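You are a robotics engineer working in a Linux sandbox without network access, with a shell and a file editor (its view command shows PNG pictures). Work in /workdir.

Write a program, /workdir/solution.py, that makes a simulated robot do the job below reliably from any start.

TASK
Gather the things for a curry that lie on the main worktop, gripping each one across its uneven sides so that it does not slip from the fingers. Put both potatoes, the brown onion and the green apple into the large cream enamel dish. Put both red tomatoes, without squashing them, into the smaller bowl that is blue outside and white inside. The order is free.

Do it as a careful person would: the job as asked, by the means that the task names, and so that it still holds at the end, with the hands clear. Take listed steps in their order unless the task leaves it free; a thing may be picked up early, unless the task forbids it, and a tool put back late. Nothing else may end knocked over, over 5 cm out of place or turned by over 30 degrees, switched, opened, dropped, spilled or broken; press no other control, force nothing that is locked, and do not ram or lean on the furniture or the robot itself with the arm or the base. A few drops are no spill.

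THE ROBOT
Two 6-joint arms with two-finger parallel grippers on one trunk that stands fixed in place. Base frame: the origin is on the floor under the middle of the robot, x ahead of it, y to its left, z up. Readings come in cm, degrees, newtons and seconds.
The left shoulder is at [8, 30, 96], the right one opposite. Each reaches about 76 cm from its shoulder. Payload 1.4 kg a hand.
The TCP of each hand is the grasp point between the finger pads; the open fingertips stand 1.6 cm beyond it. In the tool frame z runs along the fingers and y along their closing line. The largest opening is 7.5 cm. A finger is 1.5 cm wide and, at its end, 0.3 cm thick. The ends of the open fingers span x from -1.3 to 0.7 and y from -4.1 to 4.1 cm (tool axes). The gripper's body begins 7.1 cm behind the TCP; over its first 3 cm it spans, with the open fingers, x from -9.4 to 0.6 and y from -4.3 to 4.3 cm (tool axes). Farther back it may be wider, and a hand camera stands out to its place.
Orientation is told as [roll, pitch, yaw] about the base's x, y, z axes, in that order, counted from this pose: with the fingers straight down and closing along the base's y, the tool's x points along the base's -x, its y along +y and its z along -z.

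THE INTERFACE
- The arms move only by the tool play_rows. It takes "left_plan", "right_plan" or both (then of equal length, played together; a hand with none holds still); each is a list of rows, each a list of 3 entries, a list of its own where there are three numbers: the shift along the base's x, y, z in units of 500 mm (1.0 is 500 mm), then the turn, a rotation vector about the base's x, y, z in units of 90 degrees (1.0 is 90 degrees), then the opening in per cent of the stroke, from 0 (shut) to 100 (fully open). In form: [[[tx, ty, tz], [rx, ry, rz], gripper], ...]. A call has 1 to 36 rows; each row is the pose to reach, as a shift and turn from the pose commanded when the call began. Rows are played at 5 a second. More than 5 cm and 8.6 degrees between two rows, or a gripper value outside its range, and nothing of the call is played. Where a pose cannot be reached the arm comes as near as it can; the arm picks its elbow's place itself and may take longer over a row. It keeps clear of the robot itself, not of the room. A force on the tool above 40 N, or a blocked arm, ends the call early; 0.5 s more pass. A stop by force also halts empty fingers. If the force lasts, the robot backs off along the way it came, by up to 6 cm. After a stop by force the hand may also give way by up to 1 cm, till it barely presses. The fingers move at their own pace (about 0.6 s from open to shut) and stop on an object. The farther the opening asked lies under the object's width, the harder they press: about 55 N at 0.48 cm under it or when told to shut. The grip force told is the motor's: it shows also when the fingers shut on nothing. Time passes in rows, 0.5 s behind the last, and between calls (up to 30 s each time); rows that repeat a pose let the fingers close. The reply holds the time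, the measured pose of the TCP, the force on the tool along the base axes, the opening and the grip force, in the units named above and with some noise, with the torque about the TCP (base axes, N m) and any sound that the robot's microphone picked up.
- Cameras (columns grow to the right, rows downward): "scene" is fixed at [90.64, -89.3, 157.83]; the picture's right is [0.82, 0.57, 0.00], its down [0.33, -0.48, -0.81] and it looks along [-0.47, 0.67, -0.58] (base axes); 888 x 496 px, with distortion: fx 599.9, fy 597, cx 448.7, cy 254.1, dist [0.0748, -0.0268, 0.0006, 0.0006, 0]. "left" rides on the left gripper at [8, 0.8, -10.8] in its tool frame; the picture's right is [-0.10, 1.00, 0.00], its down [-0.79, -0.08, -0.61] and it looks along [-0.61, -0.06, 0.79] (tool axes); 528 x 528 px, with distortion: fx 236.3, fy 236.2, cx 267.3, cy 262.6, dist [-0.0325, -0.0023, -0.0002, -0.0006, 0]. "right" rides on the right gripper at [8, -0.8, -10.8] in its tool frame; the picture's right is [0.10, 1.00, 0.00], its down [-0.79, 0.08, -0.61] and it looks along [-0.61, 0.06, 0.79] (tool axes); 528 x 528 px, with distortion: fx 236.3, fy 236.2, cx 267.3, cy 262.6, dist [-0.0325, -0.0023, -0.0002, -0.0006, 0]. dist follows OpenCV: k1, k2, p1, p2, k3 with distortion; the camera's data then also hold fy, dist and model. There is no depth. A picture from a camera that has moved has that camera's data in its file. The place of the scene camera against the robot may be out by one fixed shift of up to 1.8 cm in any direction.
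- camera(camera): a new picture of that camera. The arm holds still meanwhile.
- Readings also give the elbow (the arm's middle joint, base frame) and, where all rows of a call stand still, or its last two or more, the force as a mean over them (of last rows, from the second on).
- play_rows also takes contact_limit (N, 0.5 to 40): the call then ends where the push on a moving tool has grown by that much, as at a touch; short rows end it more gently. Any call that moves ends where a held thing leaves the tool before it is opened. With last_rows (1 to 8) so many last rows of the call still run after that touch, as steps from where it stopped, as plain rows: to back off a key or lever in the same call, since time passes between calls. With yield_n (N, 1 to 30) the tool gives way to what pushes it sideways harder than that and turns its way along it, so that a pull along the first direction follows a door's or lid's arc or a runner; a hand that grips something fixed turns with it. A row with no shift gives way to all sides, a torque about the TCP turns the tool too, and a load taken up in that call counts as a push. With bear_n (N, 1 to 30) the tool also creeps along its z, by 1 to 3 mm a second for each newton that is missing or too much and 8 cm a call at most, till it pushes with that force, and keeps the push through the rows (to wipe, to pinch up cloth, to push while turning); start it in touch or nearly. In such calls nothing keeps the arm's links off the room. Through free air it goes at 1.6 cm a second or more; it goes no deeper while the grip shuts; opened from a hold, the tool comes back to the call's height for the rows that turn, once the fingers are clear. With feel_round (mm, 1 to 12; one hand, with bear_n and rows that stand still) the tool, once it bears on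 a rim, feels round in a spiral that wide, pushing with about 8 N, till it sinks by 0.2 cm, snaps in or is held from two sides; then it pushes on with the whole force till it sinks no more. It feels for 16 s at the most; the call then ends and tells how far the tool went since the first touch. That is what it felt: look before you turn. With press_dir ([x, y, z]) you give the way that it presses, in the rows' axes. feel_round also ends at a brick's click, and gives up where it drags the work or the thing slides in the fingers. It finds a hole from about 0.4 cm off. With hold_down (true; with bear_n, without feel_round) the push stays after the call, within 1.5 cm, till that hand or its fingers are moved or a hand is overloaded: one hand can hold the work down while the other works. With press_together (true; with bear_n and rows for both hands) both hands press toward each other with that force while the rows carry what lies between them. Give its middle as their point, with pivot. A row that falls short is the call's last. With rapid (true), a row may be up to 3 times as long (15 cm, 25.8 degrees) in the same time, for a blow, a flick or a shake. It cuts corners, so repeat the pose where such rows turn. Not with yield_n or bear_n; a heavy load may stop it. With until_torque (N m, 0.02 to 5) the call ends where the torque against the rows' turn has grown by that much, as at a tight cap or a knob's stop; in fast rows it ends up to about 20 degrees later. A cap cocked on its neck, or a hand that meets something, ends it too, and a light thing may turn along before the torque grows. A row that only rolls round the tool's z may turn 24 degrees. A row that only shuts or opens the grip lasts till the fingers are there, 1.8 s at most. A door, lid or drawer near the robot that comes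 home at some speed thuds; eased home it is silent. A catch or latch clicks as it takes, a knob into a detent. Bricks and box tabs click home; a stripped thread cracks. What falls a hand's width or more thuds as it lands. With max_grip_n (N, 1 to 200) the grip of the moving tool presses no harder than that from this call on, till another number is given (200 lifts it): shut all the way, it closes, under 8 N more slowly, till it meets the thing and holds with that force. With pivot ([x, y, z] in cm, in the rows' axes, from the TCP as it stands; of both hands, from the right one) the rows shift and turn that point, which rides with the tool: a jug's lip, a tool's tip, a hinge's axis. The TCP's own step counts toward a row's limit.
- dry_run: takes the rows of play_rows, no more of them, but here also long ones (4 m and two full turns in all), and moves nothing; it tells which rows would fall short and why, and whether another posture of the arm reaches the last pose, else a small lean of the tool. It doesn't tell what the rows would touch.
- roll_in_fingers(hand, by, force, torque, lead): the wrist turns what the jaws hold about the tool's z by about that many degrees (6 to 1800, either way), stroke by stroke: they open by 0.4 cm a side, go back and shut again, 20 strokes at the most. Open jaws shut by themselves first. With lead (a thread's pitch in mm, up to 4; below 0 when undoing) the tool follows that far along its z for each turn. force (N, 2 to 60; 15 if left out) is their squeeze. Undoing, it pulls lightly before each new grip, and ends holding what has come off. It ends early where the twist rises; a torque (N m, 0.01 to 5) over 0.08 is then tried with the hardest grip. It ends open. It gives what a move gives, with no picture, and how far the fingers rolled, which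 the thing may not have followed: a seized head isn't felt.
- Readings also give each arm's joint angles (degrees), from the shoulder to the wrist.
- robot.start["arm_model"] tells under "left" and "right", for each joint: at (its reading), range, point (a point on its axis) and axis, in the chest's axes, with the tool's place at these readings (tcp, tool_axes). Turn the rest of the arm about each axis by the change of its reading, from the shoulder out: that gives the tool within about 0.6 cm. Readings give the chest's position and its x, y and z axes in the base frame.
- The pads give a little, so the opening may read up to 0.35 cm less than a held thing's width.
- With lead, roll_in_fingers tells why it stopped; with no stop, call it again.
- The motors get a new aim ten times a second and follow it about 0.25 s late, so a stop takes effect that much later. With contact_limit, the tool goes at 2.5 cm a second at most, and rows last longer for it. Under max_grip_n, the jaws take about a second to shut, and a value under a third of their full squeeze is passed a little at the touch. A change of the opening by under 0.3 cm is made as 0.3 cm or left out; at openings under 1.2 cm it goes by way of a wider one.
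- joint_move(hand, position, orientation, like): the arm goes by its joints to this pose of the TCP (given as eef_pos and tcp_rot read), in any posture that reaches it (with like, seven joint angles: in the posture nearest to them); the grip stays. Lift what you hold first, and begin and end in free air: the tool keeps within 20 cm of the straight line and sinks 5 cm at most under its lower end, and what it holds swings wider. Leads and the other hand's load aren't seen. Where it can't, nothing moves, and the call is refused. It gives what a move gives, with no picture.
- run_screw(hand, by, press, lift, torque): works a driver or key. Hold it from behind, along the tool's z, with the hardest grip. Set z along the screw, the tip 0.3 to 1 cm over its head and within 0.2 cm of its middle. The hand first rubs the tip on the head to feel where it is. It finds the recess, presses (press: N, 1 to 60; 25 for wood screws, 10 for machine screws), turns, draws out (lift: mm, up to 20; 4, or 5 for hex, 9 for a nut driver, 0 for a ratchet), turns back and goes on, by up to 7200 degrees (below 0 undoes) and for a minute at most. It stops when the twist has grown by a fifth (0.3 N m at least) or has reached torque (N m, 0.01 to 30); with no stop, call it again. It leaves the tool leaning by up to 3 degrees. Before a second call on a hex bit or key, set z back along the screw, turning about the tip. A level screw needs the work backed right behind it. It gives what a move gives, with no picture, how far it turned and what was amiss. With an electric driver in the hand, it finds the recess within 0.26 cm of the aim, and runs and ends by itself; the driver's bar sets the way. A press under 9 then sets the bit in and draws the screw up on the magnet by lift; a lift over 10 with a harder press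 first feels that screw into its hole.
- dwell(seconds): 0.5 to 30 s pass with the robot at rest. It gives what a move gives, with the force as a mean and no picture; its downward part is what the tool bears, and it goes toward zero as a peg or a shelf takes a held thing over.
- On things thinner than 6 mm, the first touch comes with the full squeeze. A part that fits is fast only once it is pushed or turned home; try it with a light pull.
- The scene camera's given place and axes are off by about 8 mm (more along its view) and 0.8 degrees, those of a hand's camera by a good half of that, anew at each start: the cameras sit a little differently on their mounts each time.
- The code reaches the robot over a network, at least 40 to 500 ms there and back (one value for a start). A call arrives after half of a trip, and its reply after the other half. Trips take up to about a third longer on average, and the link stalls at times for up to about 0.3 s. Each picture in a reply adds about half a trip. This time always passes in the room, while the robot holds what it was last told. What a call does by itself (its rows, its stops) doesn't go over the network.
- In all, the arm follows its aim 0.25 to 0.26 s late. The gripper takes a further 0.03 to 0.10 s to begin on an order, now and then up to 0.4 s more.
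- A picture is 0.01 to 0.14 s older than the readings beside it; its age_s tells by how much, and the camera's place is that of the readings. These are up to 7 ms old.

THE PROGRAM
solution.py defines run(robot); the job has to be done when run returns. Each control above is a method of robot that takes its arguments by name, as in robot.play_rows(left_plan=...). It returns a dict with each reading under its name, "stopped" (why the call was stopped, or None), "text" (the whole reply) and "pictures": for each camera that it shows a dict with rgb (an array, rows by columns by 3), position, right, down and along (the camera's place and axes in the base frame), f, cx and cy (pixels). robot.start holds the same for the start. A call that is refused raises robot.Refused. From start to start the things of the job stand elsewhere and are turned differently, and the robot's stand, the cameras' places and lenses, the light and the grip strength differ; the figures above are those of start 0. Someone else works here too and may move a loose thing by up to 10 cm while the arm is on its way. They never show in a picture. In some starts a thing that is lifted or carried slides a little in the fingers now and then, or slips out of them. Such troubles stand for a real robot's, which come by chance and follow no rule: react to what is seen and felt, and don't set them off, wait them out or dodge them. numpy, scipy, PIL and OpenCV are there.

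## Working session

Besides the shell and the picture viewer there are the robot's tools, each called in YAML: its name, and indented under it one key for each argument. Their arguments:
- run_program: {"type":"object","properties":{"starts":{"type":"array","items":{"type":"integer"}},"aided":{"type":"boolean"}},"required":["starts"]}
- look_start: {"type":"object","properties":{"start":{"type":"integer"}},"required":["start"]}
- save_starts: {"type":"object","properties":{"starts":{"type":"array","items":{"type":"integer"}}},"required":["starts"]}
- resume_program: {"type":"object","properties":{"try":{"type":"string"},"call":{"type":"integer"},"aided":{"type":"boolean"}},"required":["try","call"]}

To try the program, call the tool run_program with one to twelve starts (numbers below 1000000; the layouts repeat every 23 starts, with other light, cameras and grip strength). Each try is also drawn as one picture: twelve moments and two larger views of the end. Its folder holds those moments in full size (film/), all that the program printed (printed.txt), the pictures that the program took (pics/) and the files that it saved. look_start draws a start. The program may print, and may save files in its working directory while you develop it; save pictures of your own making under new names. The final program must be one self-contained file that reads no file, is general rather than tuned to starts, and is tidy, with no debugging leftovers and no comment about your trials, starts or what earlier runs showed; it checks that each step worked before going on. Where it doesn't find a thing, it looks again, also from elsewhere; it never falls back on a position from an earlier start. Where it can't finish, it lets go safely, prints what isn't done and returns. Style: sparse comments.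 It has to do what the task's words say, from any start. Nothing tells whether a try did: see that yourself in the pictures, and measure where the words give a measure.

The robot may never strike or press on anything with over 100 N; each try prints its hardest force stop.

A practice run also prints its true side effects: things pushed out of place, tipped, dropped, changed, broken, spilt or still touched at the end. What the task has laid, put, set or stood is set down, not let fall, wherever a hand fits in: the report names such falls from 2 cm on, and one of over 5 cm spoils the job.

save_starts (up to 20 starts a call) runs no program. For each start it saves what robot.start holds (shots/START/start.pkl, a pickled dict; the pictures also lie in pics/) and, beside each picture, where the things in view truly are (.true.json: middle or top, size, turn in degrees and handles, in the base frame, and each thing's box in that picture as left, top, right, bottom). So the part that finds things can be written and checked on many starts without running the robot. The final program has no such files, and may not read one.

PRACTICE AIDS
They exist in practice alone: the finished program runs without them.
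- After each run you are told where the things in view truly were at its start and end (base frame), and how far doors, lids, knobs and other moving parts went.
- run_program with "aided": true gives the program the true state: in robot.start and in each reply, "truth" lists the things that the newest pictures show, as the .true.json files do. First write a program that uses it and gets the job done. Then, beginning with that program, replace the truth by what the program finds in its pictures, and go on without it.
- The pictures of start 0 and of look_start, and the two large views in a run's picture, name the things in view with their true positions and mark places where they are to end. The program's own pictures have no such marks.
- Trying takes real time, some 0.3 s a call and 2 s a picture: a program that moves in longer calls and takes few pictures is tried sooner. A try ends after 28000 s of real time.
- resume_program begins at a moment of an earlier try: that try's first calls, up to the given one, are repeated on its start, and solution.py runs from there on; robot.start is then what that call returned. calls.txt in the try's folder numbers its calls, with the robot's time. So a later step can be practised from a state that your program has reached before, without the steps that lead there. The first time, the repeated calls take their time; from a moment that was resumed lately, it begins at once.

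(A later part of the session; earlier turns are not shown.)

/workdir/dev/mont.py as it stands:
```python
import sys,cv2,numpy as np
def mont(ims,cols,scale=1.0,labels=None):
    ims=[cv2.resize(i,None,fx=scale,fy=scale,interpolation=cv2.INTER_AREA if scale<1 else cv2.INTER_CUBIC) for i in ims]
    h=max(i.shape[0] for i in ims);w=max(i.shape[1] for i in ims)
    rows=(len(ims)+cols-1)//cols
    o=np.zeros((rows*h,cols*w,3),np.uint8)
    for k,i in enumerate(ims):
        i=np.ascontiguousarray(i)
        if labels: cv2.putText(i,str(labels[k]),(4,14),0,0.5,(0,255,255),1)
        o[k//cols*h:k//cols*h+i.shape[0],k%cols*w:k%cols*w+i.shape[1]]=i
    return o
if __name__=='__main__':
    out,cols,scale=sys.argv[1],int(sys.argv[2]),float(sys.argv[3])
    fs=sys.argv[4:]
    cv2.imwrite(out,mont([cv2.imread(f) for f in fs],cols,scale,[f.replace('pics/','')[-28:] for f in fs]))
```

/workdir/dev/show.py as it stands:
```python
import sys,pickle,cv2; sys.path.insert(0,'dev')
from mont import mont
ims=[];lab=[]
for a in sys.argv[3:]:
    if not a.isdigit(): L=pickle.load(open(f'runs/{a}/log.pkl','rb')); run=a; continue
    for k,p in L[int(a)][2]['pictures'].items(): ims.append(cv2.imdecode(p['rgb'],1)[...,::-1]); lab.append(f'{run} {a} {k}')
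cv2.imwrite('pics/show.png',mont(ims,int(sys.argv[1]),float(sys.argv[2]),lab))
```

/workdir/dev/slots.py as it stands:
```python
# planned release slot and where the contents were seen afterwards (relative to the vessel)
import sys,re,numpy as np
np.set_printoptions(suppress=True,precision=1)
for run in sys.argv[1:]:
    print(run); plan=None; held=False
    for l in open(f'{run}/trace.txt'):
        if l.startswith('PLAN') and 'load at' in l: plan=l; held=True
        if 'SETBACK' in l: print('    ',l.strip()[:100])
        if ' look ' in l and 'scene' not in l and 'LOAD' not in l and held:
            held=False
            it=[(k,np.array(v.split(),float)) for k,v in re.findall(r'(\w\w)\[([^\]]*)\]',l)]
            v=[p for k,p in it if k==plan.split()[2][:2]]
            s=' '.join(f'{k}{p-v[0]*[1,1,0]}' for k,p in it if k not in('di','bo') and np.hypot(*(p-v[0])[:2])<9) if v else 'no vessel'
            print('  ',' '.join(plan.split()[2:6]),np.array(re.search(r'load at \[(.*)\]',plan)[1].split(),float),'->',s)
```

```bash
cd /workdir && grep -E "SETBACK|RELOC" runs/009*/trace.txt | grep -v ":1 RELOC" | cut -c1-200; python3 dev/slots.py runs/009_start{21,22,35,39,32}; n=$(grep -n "held thing" runs/009_start39/trace.txt | head -1 | cut -d: -f1); sed -n "$((n-22)),$((n+14))p" runs/009_start39/trace.txt | cut -c1-220
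```

```text
runs/009_start14/trace.txt:106 RELOC bowl [63.66 18.29 95.5 ] cov0.64
runs/009_start14/trace.txt:120 RELOC bowl [62.3  13.18 95.5 ] cov0.87
runs/009_start14/trace.txt:122 RELOC bowl [63.3 16.4 95.5] cov0.62
runs/009_start14/trace.txt:135 RELOC bowl [61.9  12.11 95.5 ] cov0.70
runs/009_start19/trace.txt:28 RELOC bowl [67.32 21.41 95.5 ] cov0.71
runs/009_start19/trace.txt:89 RELOC bowl [65.26 17.16 95.5 ] cov0.63
runs/009_start19/trace.txt:165 RELOC bowl [65.01 14.15 95.5 ] cov0.57
runs/009_start21/trace.txt:14 RELOC bowl [66.68 13.14 95.5 ] cov0.59
runs/009_start21/trace.txt:25 RELOC potato [ 68.28 -44.63  91.95] cov0.67
runs/009_start21/trace.txt:26 RELOC potato [ 68.33 -44.55  91.95] cov1.00
runs/009_start32/trace.txt:103 RELOC apple [65.83 12.09 93.1 ] cov0.61
runs/009_start32/trace.txt:105 RELOC apple [71.51 16.3  93.1 ] cov0.50
runs/009_start32/trace.txt:127 RELOC apple [61.54  8.86 93.1 ] cov1.00
runs/009_start32/trace.txt:130 RELOC tomato [60.44 44.79 92.4 ] cov0.56
runs/009_start32/trace.txt:130 RELOC tomato [56.97 28.63 92.4 ] cov0.50
runs/009_start32/trace.txt:130 RELOC bowl [64.71 22.68 95.5 ] cov0.99
runs/009_start32/trace.txt:158 RELOC tomato [50.27 19.56 92.4 ] cov0.89
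runs/009_start35/trace.txt:58 RELOC potato [ 53.79 -28.66  91.95] cov0.61
runs/009_start35/trace.txt:63 RELOC potato [ 53.81 -28.11  91.95] cov0.78
runs/009_start39/trace.txt:199 SETBACK the left arm stopped short (stopped in row 4 (left hand): the held thing left the tool; the commanded pose is now the measured one)
runs/009_start21
   dish c9.5 tilt52 slope-19 [ 1.2 -3.5 93.8] -> po[ 1.  -3.5 93.4]
   dish c8.0 tilt54 slope-26 [ 1.   1.1 94.5] -> po[ 1.4 -3.7 92.8] po[ 1.4  1.5 93.4]
   dish c3.5 tilt50 slope26 [-2.2  5.  94.6] -> on[-1.8  5.1 93.8] po[ 1.3 -3.8 92.9] po[ 2.7  1.7 93.1]
   dish c7.1 tilt54 slope-9 [-3.1 -1.6 95.8] -> ap[-4.3 -0.8 94.4] on[-1.8  5.3 93.9] po[ 1.5 -3.9 92.9] po[ 3.6  1.8 92.9]
   bowl c6.2 tilt57 slope-14 [-0.1 -3.7 94.6] -> to[ 1.2 -2.1 93.8]
   bowl c7.6 tilt52 slope1 [-2.5  1.2 95.3] -> to[ 1.7 -2.  93.5] to[-2.3  1.9 94.2]
runs/009_start22
   dish c4.9 tilt53 slope-16 [ 1.2 -3.6 93.6] -> po[ 0.2 -3.5 93.4]
   dish c7.7 tilt57 slope31 [ 2.2  4.1 94.3] -> po[ 0.5 -3.6 92.9] po[ 3.3  3.  93.6]
   dish c2.2 tilt49 slope19 [-2.   3.2 94.1] -> on[-2.5  3.8 93.8] po[ 0.5 -3.7 92.9] po[ 4.1  2.6 93.1]
   dish c10.0 tilt57 slope-23 [-4.4 -3.5 96. ] -> ap[-5.  -1.4 94.4] on[-2.1  4.1 93.6] po[ 4.4  2.2 93.4]
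   bowl c6.4 tilt58 slope-23 [-0.3 -3.6 94.5] -> to[ 0.8 -2.6 94. ]
   bowl c8.4 tilt48 slope-1 [-2.7  0.9 95.3] -> to[ 1.1 -2.5 93.8] to[-0.6  2.4 93.8]
runs/009_start35
   dish c5.7 tilt48 slope-6 [-1.1 -1.2 93.2] -> po[-1.8 -1.1 93.4]
   dish c10.4 tilt46 slope24 [-2.5  4.5 94.2] -> po[-1.4 -1.7 92.8] po[-1.2  4.8 93. ]
   dish c13.6 tilt44 slope5 [-4.7  0.4 95.7] -> po[-1.3  3.9 93.3] po[-0.8 -1.8 92.6] on[-5.   0.  94.1]
   dish c11.8 tilt58 slope-9 [ 1.8 -4.3 96.5] -> po[-1.2  4.  93. ] ap[ 3.4 -4.4 95.5] po[-0.8 -1.9 92.6] on[-5.3  0.  95. ]
   bowl c7.6 tilt61 slope7 [ 2.4  0.4 94.2] -> to[ 2.3 -0.3 94. ]
   bowl c8.7 tilt53 slope0 [-2.3  0.5 95.2] -> to[-2.8  0.9 93.9] to[ 2.9 -0.4 93.8]
runs/009_start39
   dish c7.1 tilt58 slope-28 [ 2.7 -4.5 93.9] -> po[ 2.5 -3.5 93.6]
   dish c5.9 tilt60 slope30 [ 0.8  5.3 94.1] -> po[ 1.3  5.1 93.5] po[ 2.5 -3.4 93.4]
   dish c5.5 tilt54 slope10 [-1.8  1.1 94.5] -> po[ 2.6 -3.5 93.4] on[-2.8  0.4 94. ] po[ 1.7  4.9 93.3]
   dish c11.9 tilt54 slope-25 [-2.  -5.8 96.4] -> ap[-2.1 -5.4 94.8] on[-3.   0.8 93.1] po[ 2.3  5.1 93.1]
   bowl c5.0 tilt59 slope4 [ 2.9 -0.5 94.2] -> to[ 2.5 -0.8 94. ]
     199 SETBACK the left arm stopped short (stopped in row 4 (left hand): the held thing left the tool; 
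   bowl c7.0 tilt49 slope3 [-1.9  1.1 95.2] -> to[-2.5  1.1 93.9] to[ 3.  -0.9 93.8]
runs/009_start32
   dish c4.7 tilt46 slope-0 [-1.3 -0.6 93. ] -> po[-1.7 -0.5 93. ]
   dish c12.0 tilt53 slope-5 [ 2.  -3.5 94.8] -> po[-1.8  0.  92.7] po[ 2.8 -3.4 93.7]
   dish c15.5 tilt41 slope11 [-5.6  1.7 95.9] -> po[ 3.2 -3.6 93. ] po[-1.9 -0.5 92.7] on[-5.4  1.9 93.7]
   dish c4.7 tilt57 slope9 [ 0.6  4.1 95.2] -> ap[ 2.4  5.  94.8] po[ 3.2 -3.7 93.1] po[-1.8 -0.3 92.7] on[-4.8  2.1 94.5]
   bowl c2.9 tilt44 slope-1 [ 2.  -0.3 93.7] -> to[ 1.9 -0.1 93.7]
   bowl c4.8 tilt35 slope0 [-2.8  0.8 94.7] -> to[ 2.2 -0.2 93.3] to[-2.9  0.8 94.1]
147 look scene to[65.1 36.6 92.4] to[57.9 13.4 92.4] ap[ 69.7 -21.8  94.7] di[ 71.7 -16.3  97.6] bo[69.8 16.6 95.4] 
148   t259 r n36 at [ 62.69 -15.89 108.82] w 7.5 0.0 F [-5.9, -2.4, -2.7] 
149   t262 r n9 at [ 62.95 -14.31 109.97] w 7.5 0.0 F [-1.1, -2.4, -0.3] 
150 look right ap[ 69.7 -21.8  94.7] on[ 68.7 -15.5  93.2] po[ 73.9 -11.3  93.1]168 po[ 74.4 -19.   93.3]76 di[ 71.7 -16.3  97.6] bo[69.8 16.6 95.5] 
151 look scene to[65.1 36.6 92.4] to[57.9 13.5 92.4] ap[ 69.7 -21.8  94.7] di[ 71.7 -16.3  97.6] bo[69.8 16.6 95.5] 
PLAN left tomato c1.5 tilt27 slope0 q456 [55. -2. -4.] span49.3 h9.0 p[57.61 13.58 92.31] c[-0.36 -0.    0.05]
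PLAN left tomato c1.5 tilt27 slope0 q456 [55. -2. -4.] span49.3 h9.0 p[57.61 13.58 92.31] c[-0.36 -0.    0.05]
152   t270 r n26 at [ 36.99 -30.03 112.4 ] w 7.5 0.1 F [2.5, -0.2, 1.7] 
153   t273 l n13 at [ 57.47  13.68 101.57] w 7.5 0.1 F [-7.9, 2.1, -3.3] 
154 look scene to[65.1 36.6 92.4] to[57.9 13.4 92.4] ap[ 69.7 -21.8  94.7] di[ 71.7 -16.3  97.6] bo[69.8 16.6 95.5] 
155 look left to[57.7 13.7 92.4] ap[ 69.6 -21.7  94.9] bo[69.6 16.8 95.4] 
PLAN left tomato c1.5 tilt27 slope0 q456 [54. -2. -4.] span49.0 h9.0 p[57.41 13.8  92.31] c[-0.36  0.    0.05]
156   t277 l n6 at [57.4  13.82 97.61] w 7.5 0.1 F [-0.5, 0.2, 1.3] 
157   t278 l n3 at [57.45 13.74 97.05] w 7.5 0.1 F [-5.3, 2.6, -3.1] 
158 look left to[57.6 13.8 92.4] bo[69.6 16.9 95.4] 
159   t280 l n4 at [57.37 13.92 95.19] w 7.5 0.0 F [-1.2, 1.2, 1.1] 
160   t282 l n3 at [57.3  13.84 94.8 ] w 7.5 0.1 F [-4.0, 2.1, 0.6] 
161 look left to[57.6 13.8 92.4] 
162   t284 l n5 at [57.25 13.95 92.01] w 7.5 0.0 F [1.4, -0.3, -0.3] 
163   t285 l n3 at [57.26 13.9  91.99] w 7.5 0.0 F [0.2, -0.7, -1.6] 
164   t286 l n3 at [57.26 13.85 92.1 ] w 7.5 0.1 F [-4.8, 0.6, -3.1] 
165 look left to[57.6 13.8 92.4] 
166   t289 l n6 at [57.26 13.86 92.17] w 5.78 6.3 F [-0.7, 1.2, -1.3] stopped in row 6 (left hand): the held thing left the tool; the commanded pose is now the measured one
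167   t292 l n10 at [ 56.97  13.97 102.63] w 5.78 6.9 F [8.0, -2.1, 1.8] 
168   t294 l n3 at [ 57.2   13.85 103.31] w 5.78 6.5 F [5.4, -1.4, 1.8] 
169 look left ap[ 69.6 -21.6  94.9] bo[69.5 17.  95.4] LOAD [-0.26  0.   -0.02]
PLAN left bowl c7.3 tilt62 slope9 q456 [ 11.  -1. -11.] span48.8 h11.5 p[72.71 16.39 94.32] load at [ 3.26 -0.63 94.56]
170   t297 l n10 at [ 72.36  15.82 105.02] w 5.78 6.6 F [-4.0, -0.3, -0.2] 
171 look scene ap[ 69.6 -21.6  94.9] di[ 71.6 -16.   97.6] bo[69.5 16.9 95.4] 
172 look left bo[69.6 16.9 95.4] LOAD [-0.23  0.    0.01]
PLAN left bowl c5.0 tilt59 slope4 q456 [17. -0. -5.] span49.5 h11.0 p[72.37 16.39 93.98] load at [ 2.85 -0.53 94.17]
173   t302 l n10 at [72.21 16.13 97.21] w 5.78 6.4 F [-3.6, -0.3, -0.7] 
174 look scene ap[ 69.7 -21.7  94.9] di[ 71.6 -16.1  97.6] bo[69.6 16.8 95.4] 
175   t304 l n3 at [72.16 16.06 97.11] w 5.78 6.9 F [-9.6, 2.7, -3.2] 
176   t306 l n3 at [72.31 16.21 97.35] w 5.78 7.0 F [-2.5, 0.4, -2.0] 
177   t307 l n3 at [72.38 16.17 96.72] w 5.78 6.7 F [-1.5, -0.1, 1.1] 
178   t308 l n4 at [72.24 16.21 95.14] w 5.78 6.0 F [-1.3, 0.3, 0.4] 
```

```bash
cd /workdir && grep -E "^(17[7-9]|18[0-4]|19[4-9]|2[0-4][0-9]) " runs/009_start39/trace.txt | grep -v "look scene" | cut -c1-190; python3 dev/rel.py runs/009_start39
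```

```text
177   t307 l n3 at [72.38 16.17 96.72] w 5.78 6.7 F [-1.5, -0.1, 1.1] 
178   t308 l n4 at [72.24 16.21 95.14] w 5.78 6.0 F [-1.3, 0.3, 0.4] 
179   t310 l n4 at [72.2  16.31 93.78] w 5.78 6.8 F [-5.1, 1.2, -1.0] 
180 look left  LOAD [-0.23  0.    0.01]
181   t312 l n3 at [72.28 16.31 93.71] w 6.77 0.0 F [-9.6, 2.2, -2.0] 
182   t315 l n11 at [ 72.51  15.97 107.03] w 6.77 0.0 F [5.1, -0.2, 0.5] 
183   t317 l n3 at [ 72.44  15.97 107.25] w 7.47 0.1 F [-2.5, 1.7, -2.2] 
184   t323 l n26 at [ 62.38  22.2  110.37] w 7.47 0.0 F [-4.9, -0.5, -4.8] 
194 look left to[64.6 37.  92.4] 
195   t338 l n3 at [64.33 36.88 94.81] w 7.47 0.0 F [0.5, -1.2, 0.7] 
196   t340 l n5 at [64.31 36.85 92.37] w 7.47 0.1 F [1.4, -0.5, 0.5] 
197 look left to[64.6 37.  92.4] 
198   t343 l n6 at [64.38 36.82 92.4 ] w 5.78 8.9 F [-6.9, -0.5, 0.3] 
199   t345 l n10 at [63.85 36.76 94.41] w 5.78 8.7 F [-1.4, -0.3, 0.0] stopped in row 4 (left hand): the held thing left the tool; the commanded pose is now the measured one
199 SETBACK the left arm stopped short (stopped in row 4 (left hand): the held thing left the tool; the commanded pose is now the measured one)
200   t346 l n3 at [63.73 36.67 94.4 ] w 5.78 9.3 F [1.4, -0.4, -0.6] 
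201   t347 l n3 at [63.78 36.85 94.04] w 5.78 8.5 F [-7.7, -1.2, -2.4] 
202   t349 l n3 at [63.99 36.71 93.95] w 5.78 8.6 F [1.5, 0.0, 1.3] 
203   t350 l n3 at [63.94 36.79 93.64] w 5.78 9.1 F [-0.7, 0.9, -0.7] 
204   t352 l n3 at [63.77 36.74 93.24] w 5.78 8.5 F [-7.8, -0.1, -1.4] 
205   t353 l n3 at [63.88 36.71 93.26] w 5.78 8.9 F [3.8, 0.0, -1.1] 
206   t354 l n3 at [63.89 36.72 93.3 ] w 5.78 8.9 F [3.0, -0.4, -0.8] 
207   t356 l n3 at [63.87 36.73 93.28] w 5.78 8.8 F [1.9, -0.4, -1.4] 
208   t357 l n3 at [63.82 36.78 93.14] w 5.78 9.1 F [1.1, 0.0, -0.6] 
209   t358 l n3 at [63.83 36.7  92.8 ] w 5.78 9.1 F [-7.8, -1.2, -3.6] 
210   t360 l n3 at [63.75 36.74 92.59] w 5.78 8.7 F [-7.5, -0.7, -2.0] 
211   t361 l n3 at [63.99 36.77 92.47] w 5.78 8.5 F [-7.7, -0.4, -1.8] 
212   t362 l n3 at [64.04 36.73 92.48] w 5.78 8.7 F [5.8, 0.5, 1.5] 
213   t364 l n3 at [64.12 36.73 92.52] w 7.48 0.0 F [6.8, -0.5, 0.9] 
214   t366 l n9 at [ 64.23  36.88 102.96] w 7.48 0.1 F [3.6, 0.0, -0.6] 
215   t371 l n22 at [ 58.32  40.02 107.72] w 7.48 0.2 F [4.8, 1.2, 2.1] 
216 look left to[64.4 37.  92.4] 
218   t378 l n22 at [ 64.04  37.02 101.25] w 7.48 0.0 F [2.3, 0.6, 1.9] 
220 look left to[64.2 36.9 92.3] to[72.5 16.1 93.8] bo[69.5 17.1 95.5] 
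221   t382 l n6 at [63.93 36.92 97.43] w 7.48 0.0 F [1.4, -0.8, 1.8] 
222 look left to[64.2 37.  92.3] to[72.6 15.8 94. ] 
223   t384 l n5 at [64.09 36.93 95.21] w 7.48 0.1 F [-5.5, -0.6, -0.4] 
224   t385 l n3 at [63.95 36.93 94.9 ] w 7.48 0.1 F [-1.1, 1.2, 0.7] 
225 look left to[64.2 37.  92.3] 
226   t387 l n5 at [63.92 36.94 92.58] w 7.48 0.1 F [-4.5, -0.7, 0.6] 
227   t389 l n3 at [63.9  36.87 92.23] w 7.48 0.1 F [1.2, -0.5, 0.7] 
228 look left to[64.1 37.  92.3] 
229   t392 l n6 at [63.79 36.88 91.95] w 5.85 6.5 F [-0.9, -0.1, 0.0] 
230   t395 l n10 at [ 63.51  36.87 102.21] w 5.85 6.0 F [-1.3, 0.2, -3.9] 
231 look left  LOAD [-0.42  0.    0.01]
232   t399 l n10 at [ 67.28  18.08 101.64] w 5.85 6.2 F [0.9, 0.9, -0.7] 
234 look left to[72.4 16.1 93.8] bo[69.5 17.  95.5] LOAD [-0.4   0.    0.02]
235   t403 l n6 at [67.24 18.26 98.01] w 5.85 5.9 F [-6.3, 1.1, -1.8] 
237   t405 l n3 at [67.25 18.08 98.11] w 5.85 6.1 F [-2.7, 1.2, -1.8] 
238   t406 l n3 at [67.26 17.96 98.4 ] w 5.85 6.0 F [-13.8, 3.5, -5.6] 
239   t408 l n4 at [67.34 18.16 97.29] w 5.85 6.2 F [1.9, -1.3, 1.2] 
240   t410 l n4 at [67.32 18.08 96.53] w 5.85 5.8 F [0.2, -0.2, 0.1] 
241   t411 l n4 at [67.45 18.17 95.86] w 5.85 6.3 F [-9.8, 1.4, -0.6] 
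242 look left  LOAD [-0.4   0.    0.02]
243   t414 l n3 at [67.38 18.11 95.94] w 6.75 0.0 F [3.2, -1.4, 1.3] 
244   t416 l n7 at [ 67.55  17.67 102.81] w 6.75 0.0 F [-0.6, 0.0, -2.2] 
245   t418 l n3 at [ 67.56  17.65 102.84] w 7.45 0.1 F [2.1, 0.0, -1.7] 
246   t423 l n24 at [ 61.82  23.19 108.87] w 7.45 0.0 F [1.6, -0.9, 0.9] 
247 look left to[67.  18.1 93.9] to[72.5 16.1 93.8] bo[69.5 17.  95.5] 
249   t430 l n22 at [ 37.03  29.87 112.94] w 7.45 0.1 F [2.8, 0.4, 2.8] 
runs/009_start39
  po g38 c7.1 tilt58 slope-28 plan [ 2.7 -4.5 93.9] lag [0.1 0.1 0.2] err [0.3 0.1 0. ] end [ 3.1 -3.5 93.1] fall 1.0
  po g28 c5.9 tilt60 slope30 plan [ 0.8  5.3 94.1] lag [ 0.1 -0.1  0. ] err [-0.2 -0.2 -0.4] end [ 1.6  5.  93.2] fall 0.5
  on g27 c5.5 tilt54 slope10 plan [-1.8  1.1 94.5] lag [ 0.  -0.1  0.4] err [-0.4 -0.2 -0. ] end [-2.7  0.2 93.4] fall 1.4
  ap g49 c11.9 tilt54 slope-25 plan [-2.  -5.8 96.4] lag [ 0.  -0.   0.5] err [ 0.3 -0.1  0.2] end [-2.  -5.5 95. ] fall 2.1
  to g27 c5.0 tilt59 slope4 plan [ 2.9 -0.5 94.2] lag [-0.2 -0.1 -0.2] err [0.2 0.  0.4] end [ 2.9 -0.8 93.6] fall 0.8
  to g37 c7.0 tilt49 slope3 plan [-1.9  1.1 95.2] lag [ 0.1 -0.   1. ] err [ 0.  -0.1  0.4] end [-2.7  1.1 94.2] fall 2.3
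```

```bash
cd /workdir && grep -E "^(10[1-5]|12[5-9]|13[0-2]) " runs/009_start32/trace.txt | cut -c1-220;  python3 dev/show.py 3 0.75 009_start32 103 105 130 009_start14 106 009_start19 28 165 009_start21 14 25 009_start35 58
```

```text
101   t152 r n6 at [50.38  5.25 97.66] w 7.49 0.0 F [-0.1, 1.0, 1.1] 
102   t153 r n3 at [50.27  5.04 97.25] w 7.49 0.1 F [-5.8, -3.7, -1.4] 
103 RELOC apple [65.83 12.09 93.1 ] cov0.61
103 look right to[50.4 19.7 92.5] on[50.6  5.2 92.4] to[59.2 36.7 92.5] ap[63.7 10.7 93. ] 
104   t155 r n5 at [50.4   4.99 94.71] w 7.49 0.2 F [-1.1, -0.2, 0.8] 
105 RELOC apple [71.51 16.3  93.1 ] cov0.50
105 look right on[50.6  5.2 92.4] to[50.3 19.8 92.5] ap[67.5 13.5 93. ] 
125   t185 r n21 at [ 60.97 -16.43 110.99] w 7.36 0.0 F [-1.0, 0.0, -1.6] 
126 look right po[ 70.3 -13.9  93. ]-150 po[ 65.2 -10.8  92.7]33 on[61.7 -8.4 93.7] di[ 67.1 -10.3  97.6] 
127 RELOC apple [61.54  8.86 93.1 ] cov1.00
127 look scene to[59.1 36.7 92.5] to[50.3 19.7 92.5] po[ 70.2 -13.9  93.1]-151 on[61.5 -8.6 94.5] po[ 65.1 -10.8  92.8]26 ap[61.6  8.9 93.1] di[ 67.1 -10.3  97.6] bo[64.5 22.5 95.6] 
128   t194 r n27 at [ 61.02   8.81 105.3 ] w 7.36 0.0 F [0.5, -0.7, 1.2] 
129 look scene ap[61.6  8.9 93.1] to[59.1 36.7 92.5] to[50.3 19.7 92.5] po[ 70.2 -13.9  93.1]-151 on[61.6 -8.6 94.6] di[ 67.1 -10.3  97.5] bo[64.5 22.5 95.6] 
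130 RELOC tomato [60.44 44.79 92.4 ] cov0.56
130 RELOC tomato [56.97 28.63 92.4 ] cov0.50
130 RELOC bowl [64.71 22.68 95.5 ] cov0.99
130 look right ap[61.6  8.9 93.1] to[59.3 39.4 92.3] to[56.4 26.6 92.4] bo[64.8 22.7 95.6] 
131   t198 r n8 at [60.84  8.77 98.75] w 7.36 0.0 F [-1.7, -1.8, 0.9] 
132   t199 r n3 at [60.91  8.7  98.4 ] w 7.36 0.2 F [-5.5, -4.4, -2.1] 
```

View /workdir/pics/show.png

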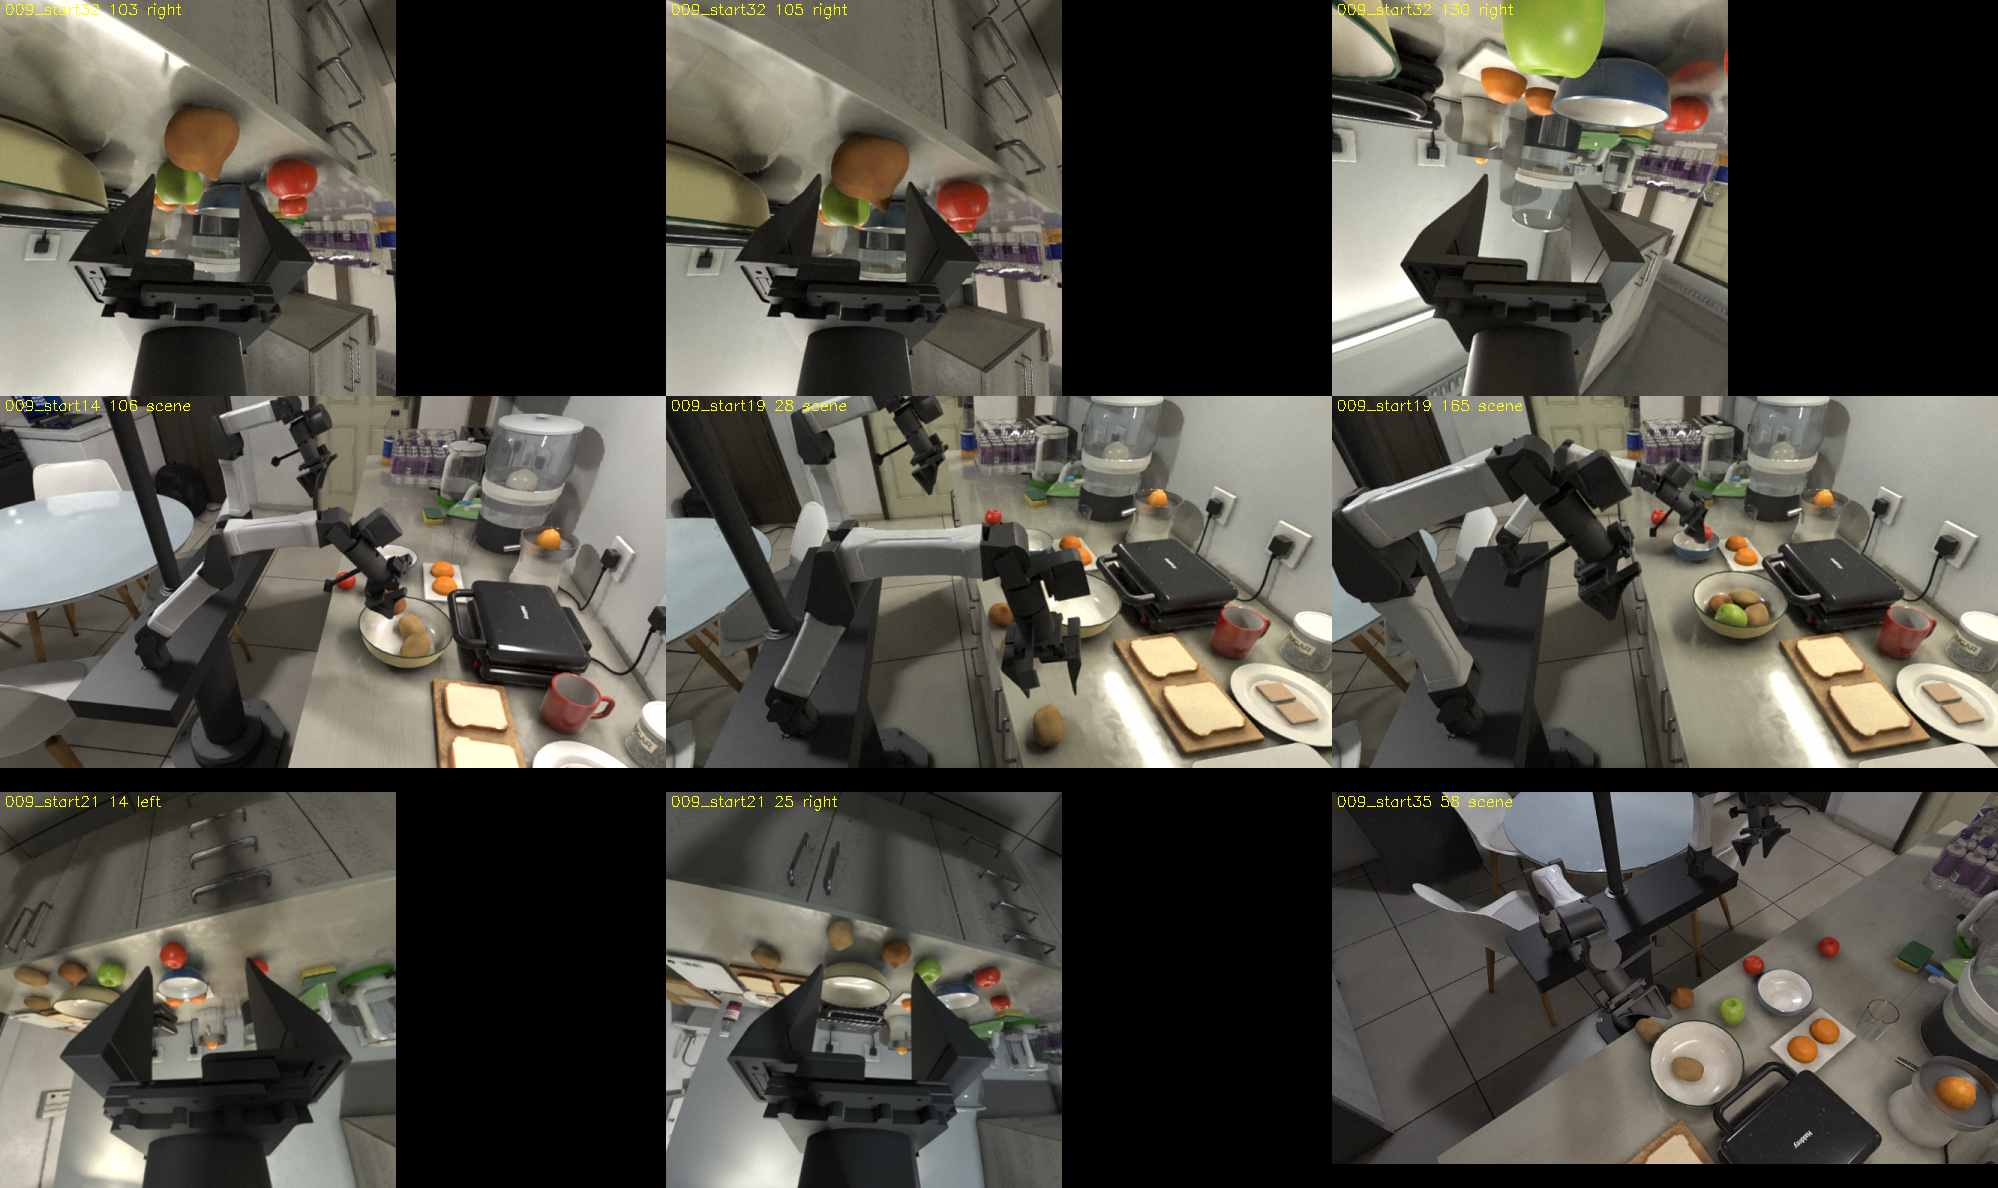

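```bash
cd /workdir && cat dev/grip.py; python3 dev/grip.py left runs/005* runs/006* runs/007_start{4,5} runs/009* | cut -c1-260
```

```text
import sys,pickle
for d in sys.argv[2:]:
    L=pickle.load(open(d+'/log.pkl','rb'));on=False;s=d[5:]
    for i,(n,k,o) in enumerate(L):
        if n!='play_rows': continue
        h='left' if 'left_plan' in k else 'right'
        if h!=sys.argv[1]: continue
        if 'max_grip_n' in k and not on: on=True;s+=f'\n   #{i}'
        elif on and k[h+'_plan'][-1][2]>last: on=False
        last=k[h+'_plan'][-1][2]
        if on: s+=f" {o[h+'_width']}/{o[h+'_grip_force']}"
    print(s)
005_start0
   #165 5.83/5.6 5.83/5.6 5.83/6.0 5.83/5.5 5.83/6.1 5.83/5.6
   #195 5.83/5.9 5.83/5.3 5.83/5.3 5.83/5.1 5.83/5.5 5.83/5.4 5.83/5.9
006_start1
   #180 5.85/5.9 5.85/5.4 5.85/5.5 5.85/5.6 5.85/5.4 5.85/5.5
   #208 5.88/6.3 5.85/6.3 5.85/6.0 5.85/5.6 5.85/5.8
006_start2
   #174 5.89/6.7 5.89/6.2 5.89/6.4 5.89/6.5 5.89/6.7
   #198 5.97/3.3 5.97/3.6 5.97/3.5 5.97/3.6
006_start3
   #202 5.48/17.3 5.72/8.3 5.72/8.1 5.72/7.8 5.72/8.4 5.72/8.2
   #231 5.84/6.1 5.84/5.7 5.84/5.6 5.84/6.1 5.84/5.9 5.84/5.8 5.84/6.0 5.84/6.1 5.84/6.1
006_start4
   #178 5.8/4.3 5.8/4.5 5.8/4.6 5.8/4.8 5.8/4.7 5.8/5.1 5.8/4.6
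   #209 5.82/4.7 5.8/4.0 5.8/4.4 5.8/4.8 5.8/4.5 5.8/4.7
006_start5
   #180 5.83/4.8 5.83/5.5 5.83/5.5 5.83/5.0 5.83/4.6 5.83/4.8 5.83/5.1 5.83/5.0
   #214 5.87/5.5 5.87/5.9 5.87/5.7 5.87/5.8 5.87/6.0 5.87/5.6 5.87/5.7 5.87/5.7 5.87/5.8
006_start6
   #179 5.88/7.2 5.84/6.9 5.84/6.4 5.84/6.5 5.84/6.3 5.84/7.3
   #211 6.05/4.6 6.05/3.8 6.05/4.7 6.05/4.3 6.05/3.7
006_start7
   #168 5.85/4.2 5.85/4.3 5.85/4.8 5.85/4.5 5.85/4.1
   #202 5.74/6.8 5.74/6.4 5.74/6.1 5.74/6.0 5.74/6.2
006_start9
   #170 5.88/8.1 5.81/9.1 5.81/8.1 5.81/8.4 5.81/8.4 5.81/8.7
   #201 5.85/5.8 5.81/5.7 5.81/5.3 5.81/5.6 5.81/5.7 5.81/5.5 5.81/5.3 5.81/5.0
007_start4
   #147 5.8/6.0 5.8/5.2 5.8/4.1 5.8/4.6 5.8/5.1
   #174 5.82/5.9 5.8/5.5 5.8/5.7 5.8/5.6
007_start5
   #150 5.85/4.3 5.85/4.4 5.85/4.6 5.85/4.5
   #174 5.91/6.8 5.89/6.5 5.91/6.7 5.91/5.9
009_start14
   #161 5.87/6.2 5.87/6.6 5.87/6.4 5.87/6.1 5.87/6.2 5.87/5.8 5.87/5.8
   #189 6.03/3.7 6.03/4.0 6.03/4.2 6.03/3.7 6.03/4.3 6.03/3.9 6.03/3.3
009_start19
   #158 5.85/5.9 5.85/5.7 5.85/5.6 5.85/6.0 5.85/6.3 5.85/6.1 5.85/5.8 5.85/5.7 5.85/6.2 5.85/5.9
   #189 5.85/6.3 5.85/5.3 5.85/5.5 5.85/6.1 5.85/6.1 5.85/5.6 5.85/5.3
009_start20
   #156 5.83/5.7 5.83/5.4 5.83/5.6 5.83/5.9 5.83/6.2 5.83/6.0 5.83/5.8 5.83/6.0 5.83/5.7 5.83/5.7
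   #189 5.87/6.6 5.85/6.1 5.85/6.2 5.85/5.6 5.85/6.5 5.85/6.4 5.85/6.3
009_start21
   #167 5.89/6.2 5.89/6.8 5.87/6.2 5.87/5.8 5.87/6.7 5.87/6.1 5.87/6.2 5.87/5.8
   #196 5.97/4.5 5.97/4.3 5.97/4.1 5.97/4.2 5.97/3.9 5.97/4.0 5.97/3.8 5.99/4.6
009_start22
   #170 5.84/6.1 5.84/6.5 5.84/5.4 5.84/6.1 5.84/6.1 5.84/6.1 5.84/5.9 5.84/5.8 5.84/5.7
   #200 5.81/4.2 5.81/4.8 5.81/4.3 5.81/3.8 5.81/4.0 5.81/4.0 5.81/4.4 5.81/4.3
009_start32
   #171 5.86/6.2 5.86/6.3 5.86/5.6 5.86/6.0 5.86/6.1 5.86/5.7 5.86/5.9
   #199 5.86/5.3 5.86/4.7 5.86/5.2 5.86/4.9 5.86/4.9 5.86/5.1 5.86/5.2
009_start35
   #164 5.82/6.1 5.82/5.3 5.82/6.0 5.82/5.9 5.82/5.3 5.82/5.7 5.82/6.1 5.82/5.6
   #194 5.95/3.4 5.95/3.3 5.95/3.8 5.95/3.4 5.95/3.8 5.95/3.3 5.95/2.7 5.95/3.0 5.95/3.3 5.95/3.0
009_start39
   #166 5.78/6.3 5.78/6.9 5.78/6.5 5.78/6.6 5.78/6.4 5.78/6.9 5.78/7.0 5.78/6.7 5.78/6.0 5.78/6.8
   #198 5.78/8.9 5.78/8.7 5.78/9.3 5.78/8.5 5.78/8.6 5.78/9.1 5.78/8.5 5.78/8.9 5.78/8.9 5.78/8.8 5.78/9.1 5.78/9.1 5.78/8.7 5.78/8.5 5.78/8.7
   #229 5.85/6.5 5.85/6.0 5.85/6.2 5.85/5.9 5.85/6.1 5.85/6.0 5.85/6.2 5.85/5.8 5.85/6.3
```

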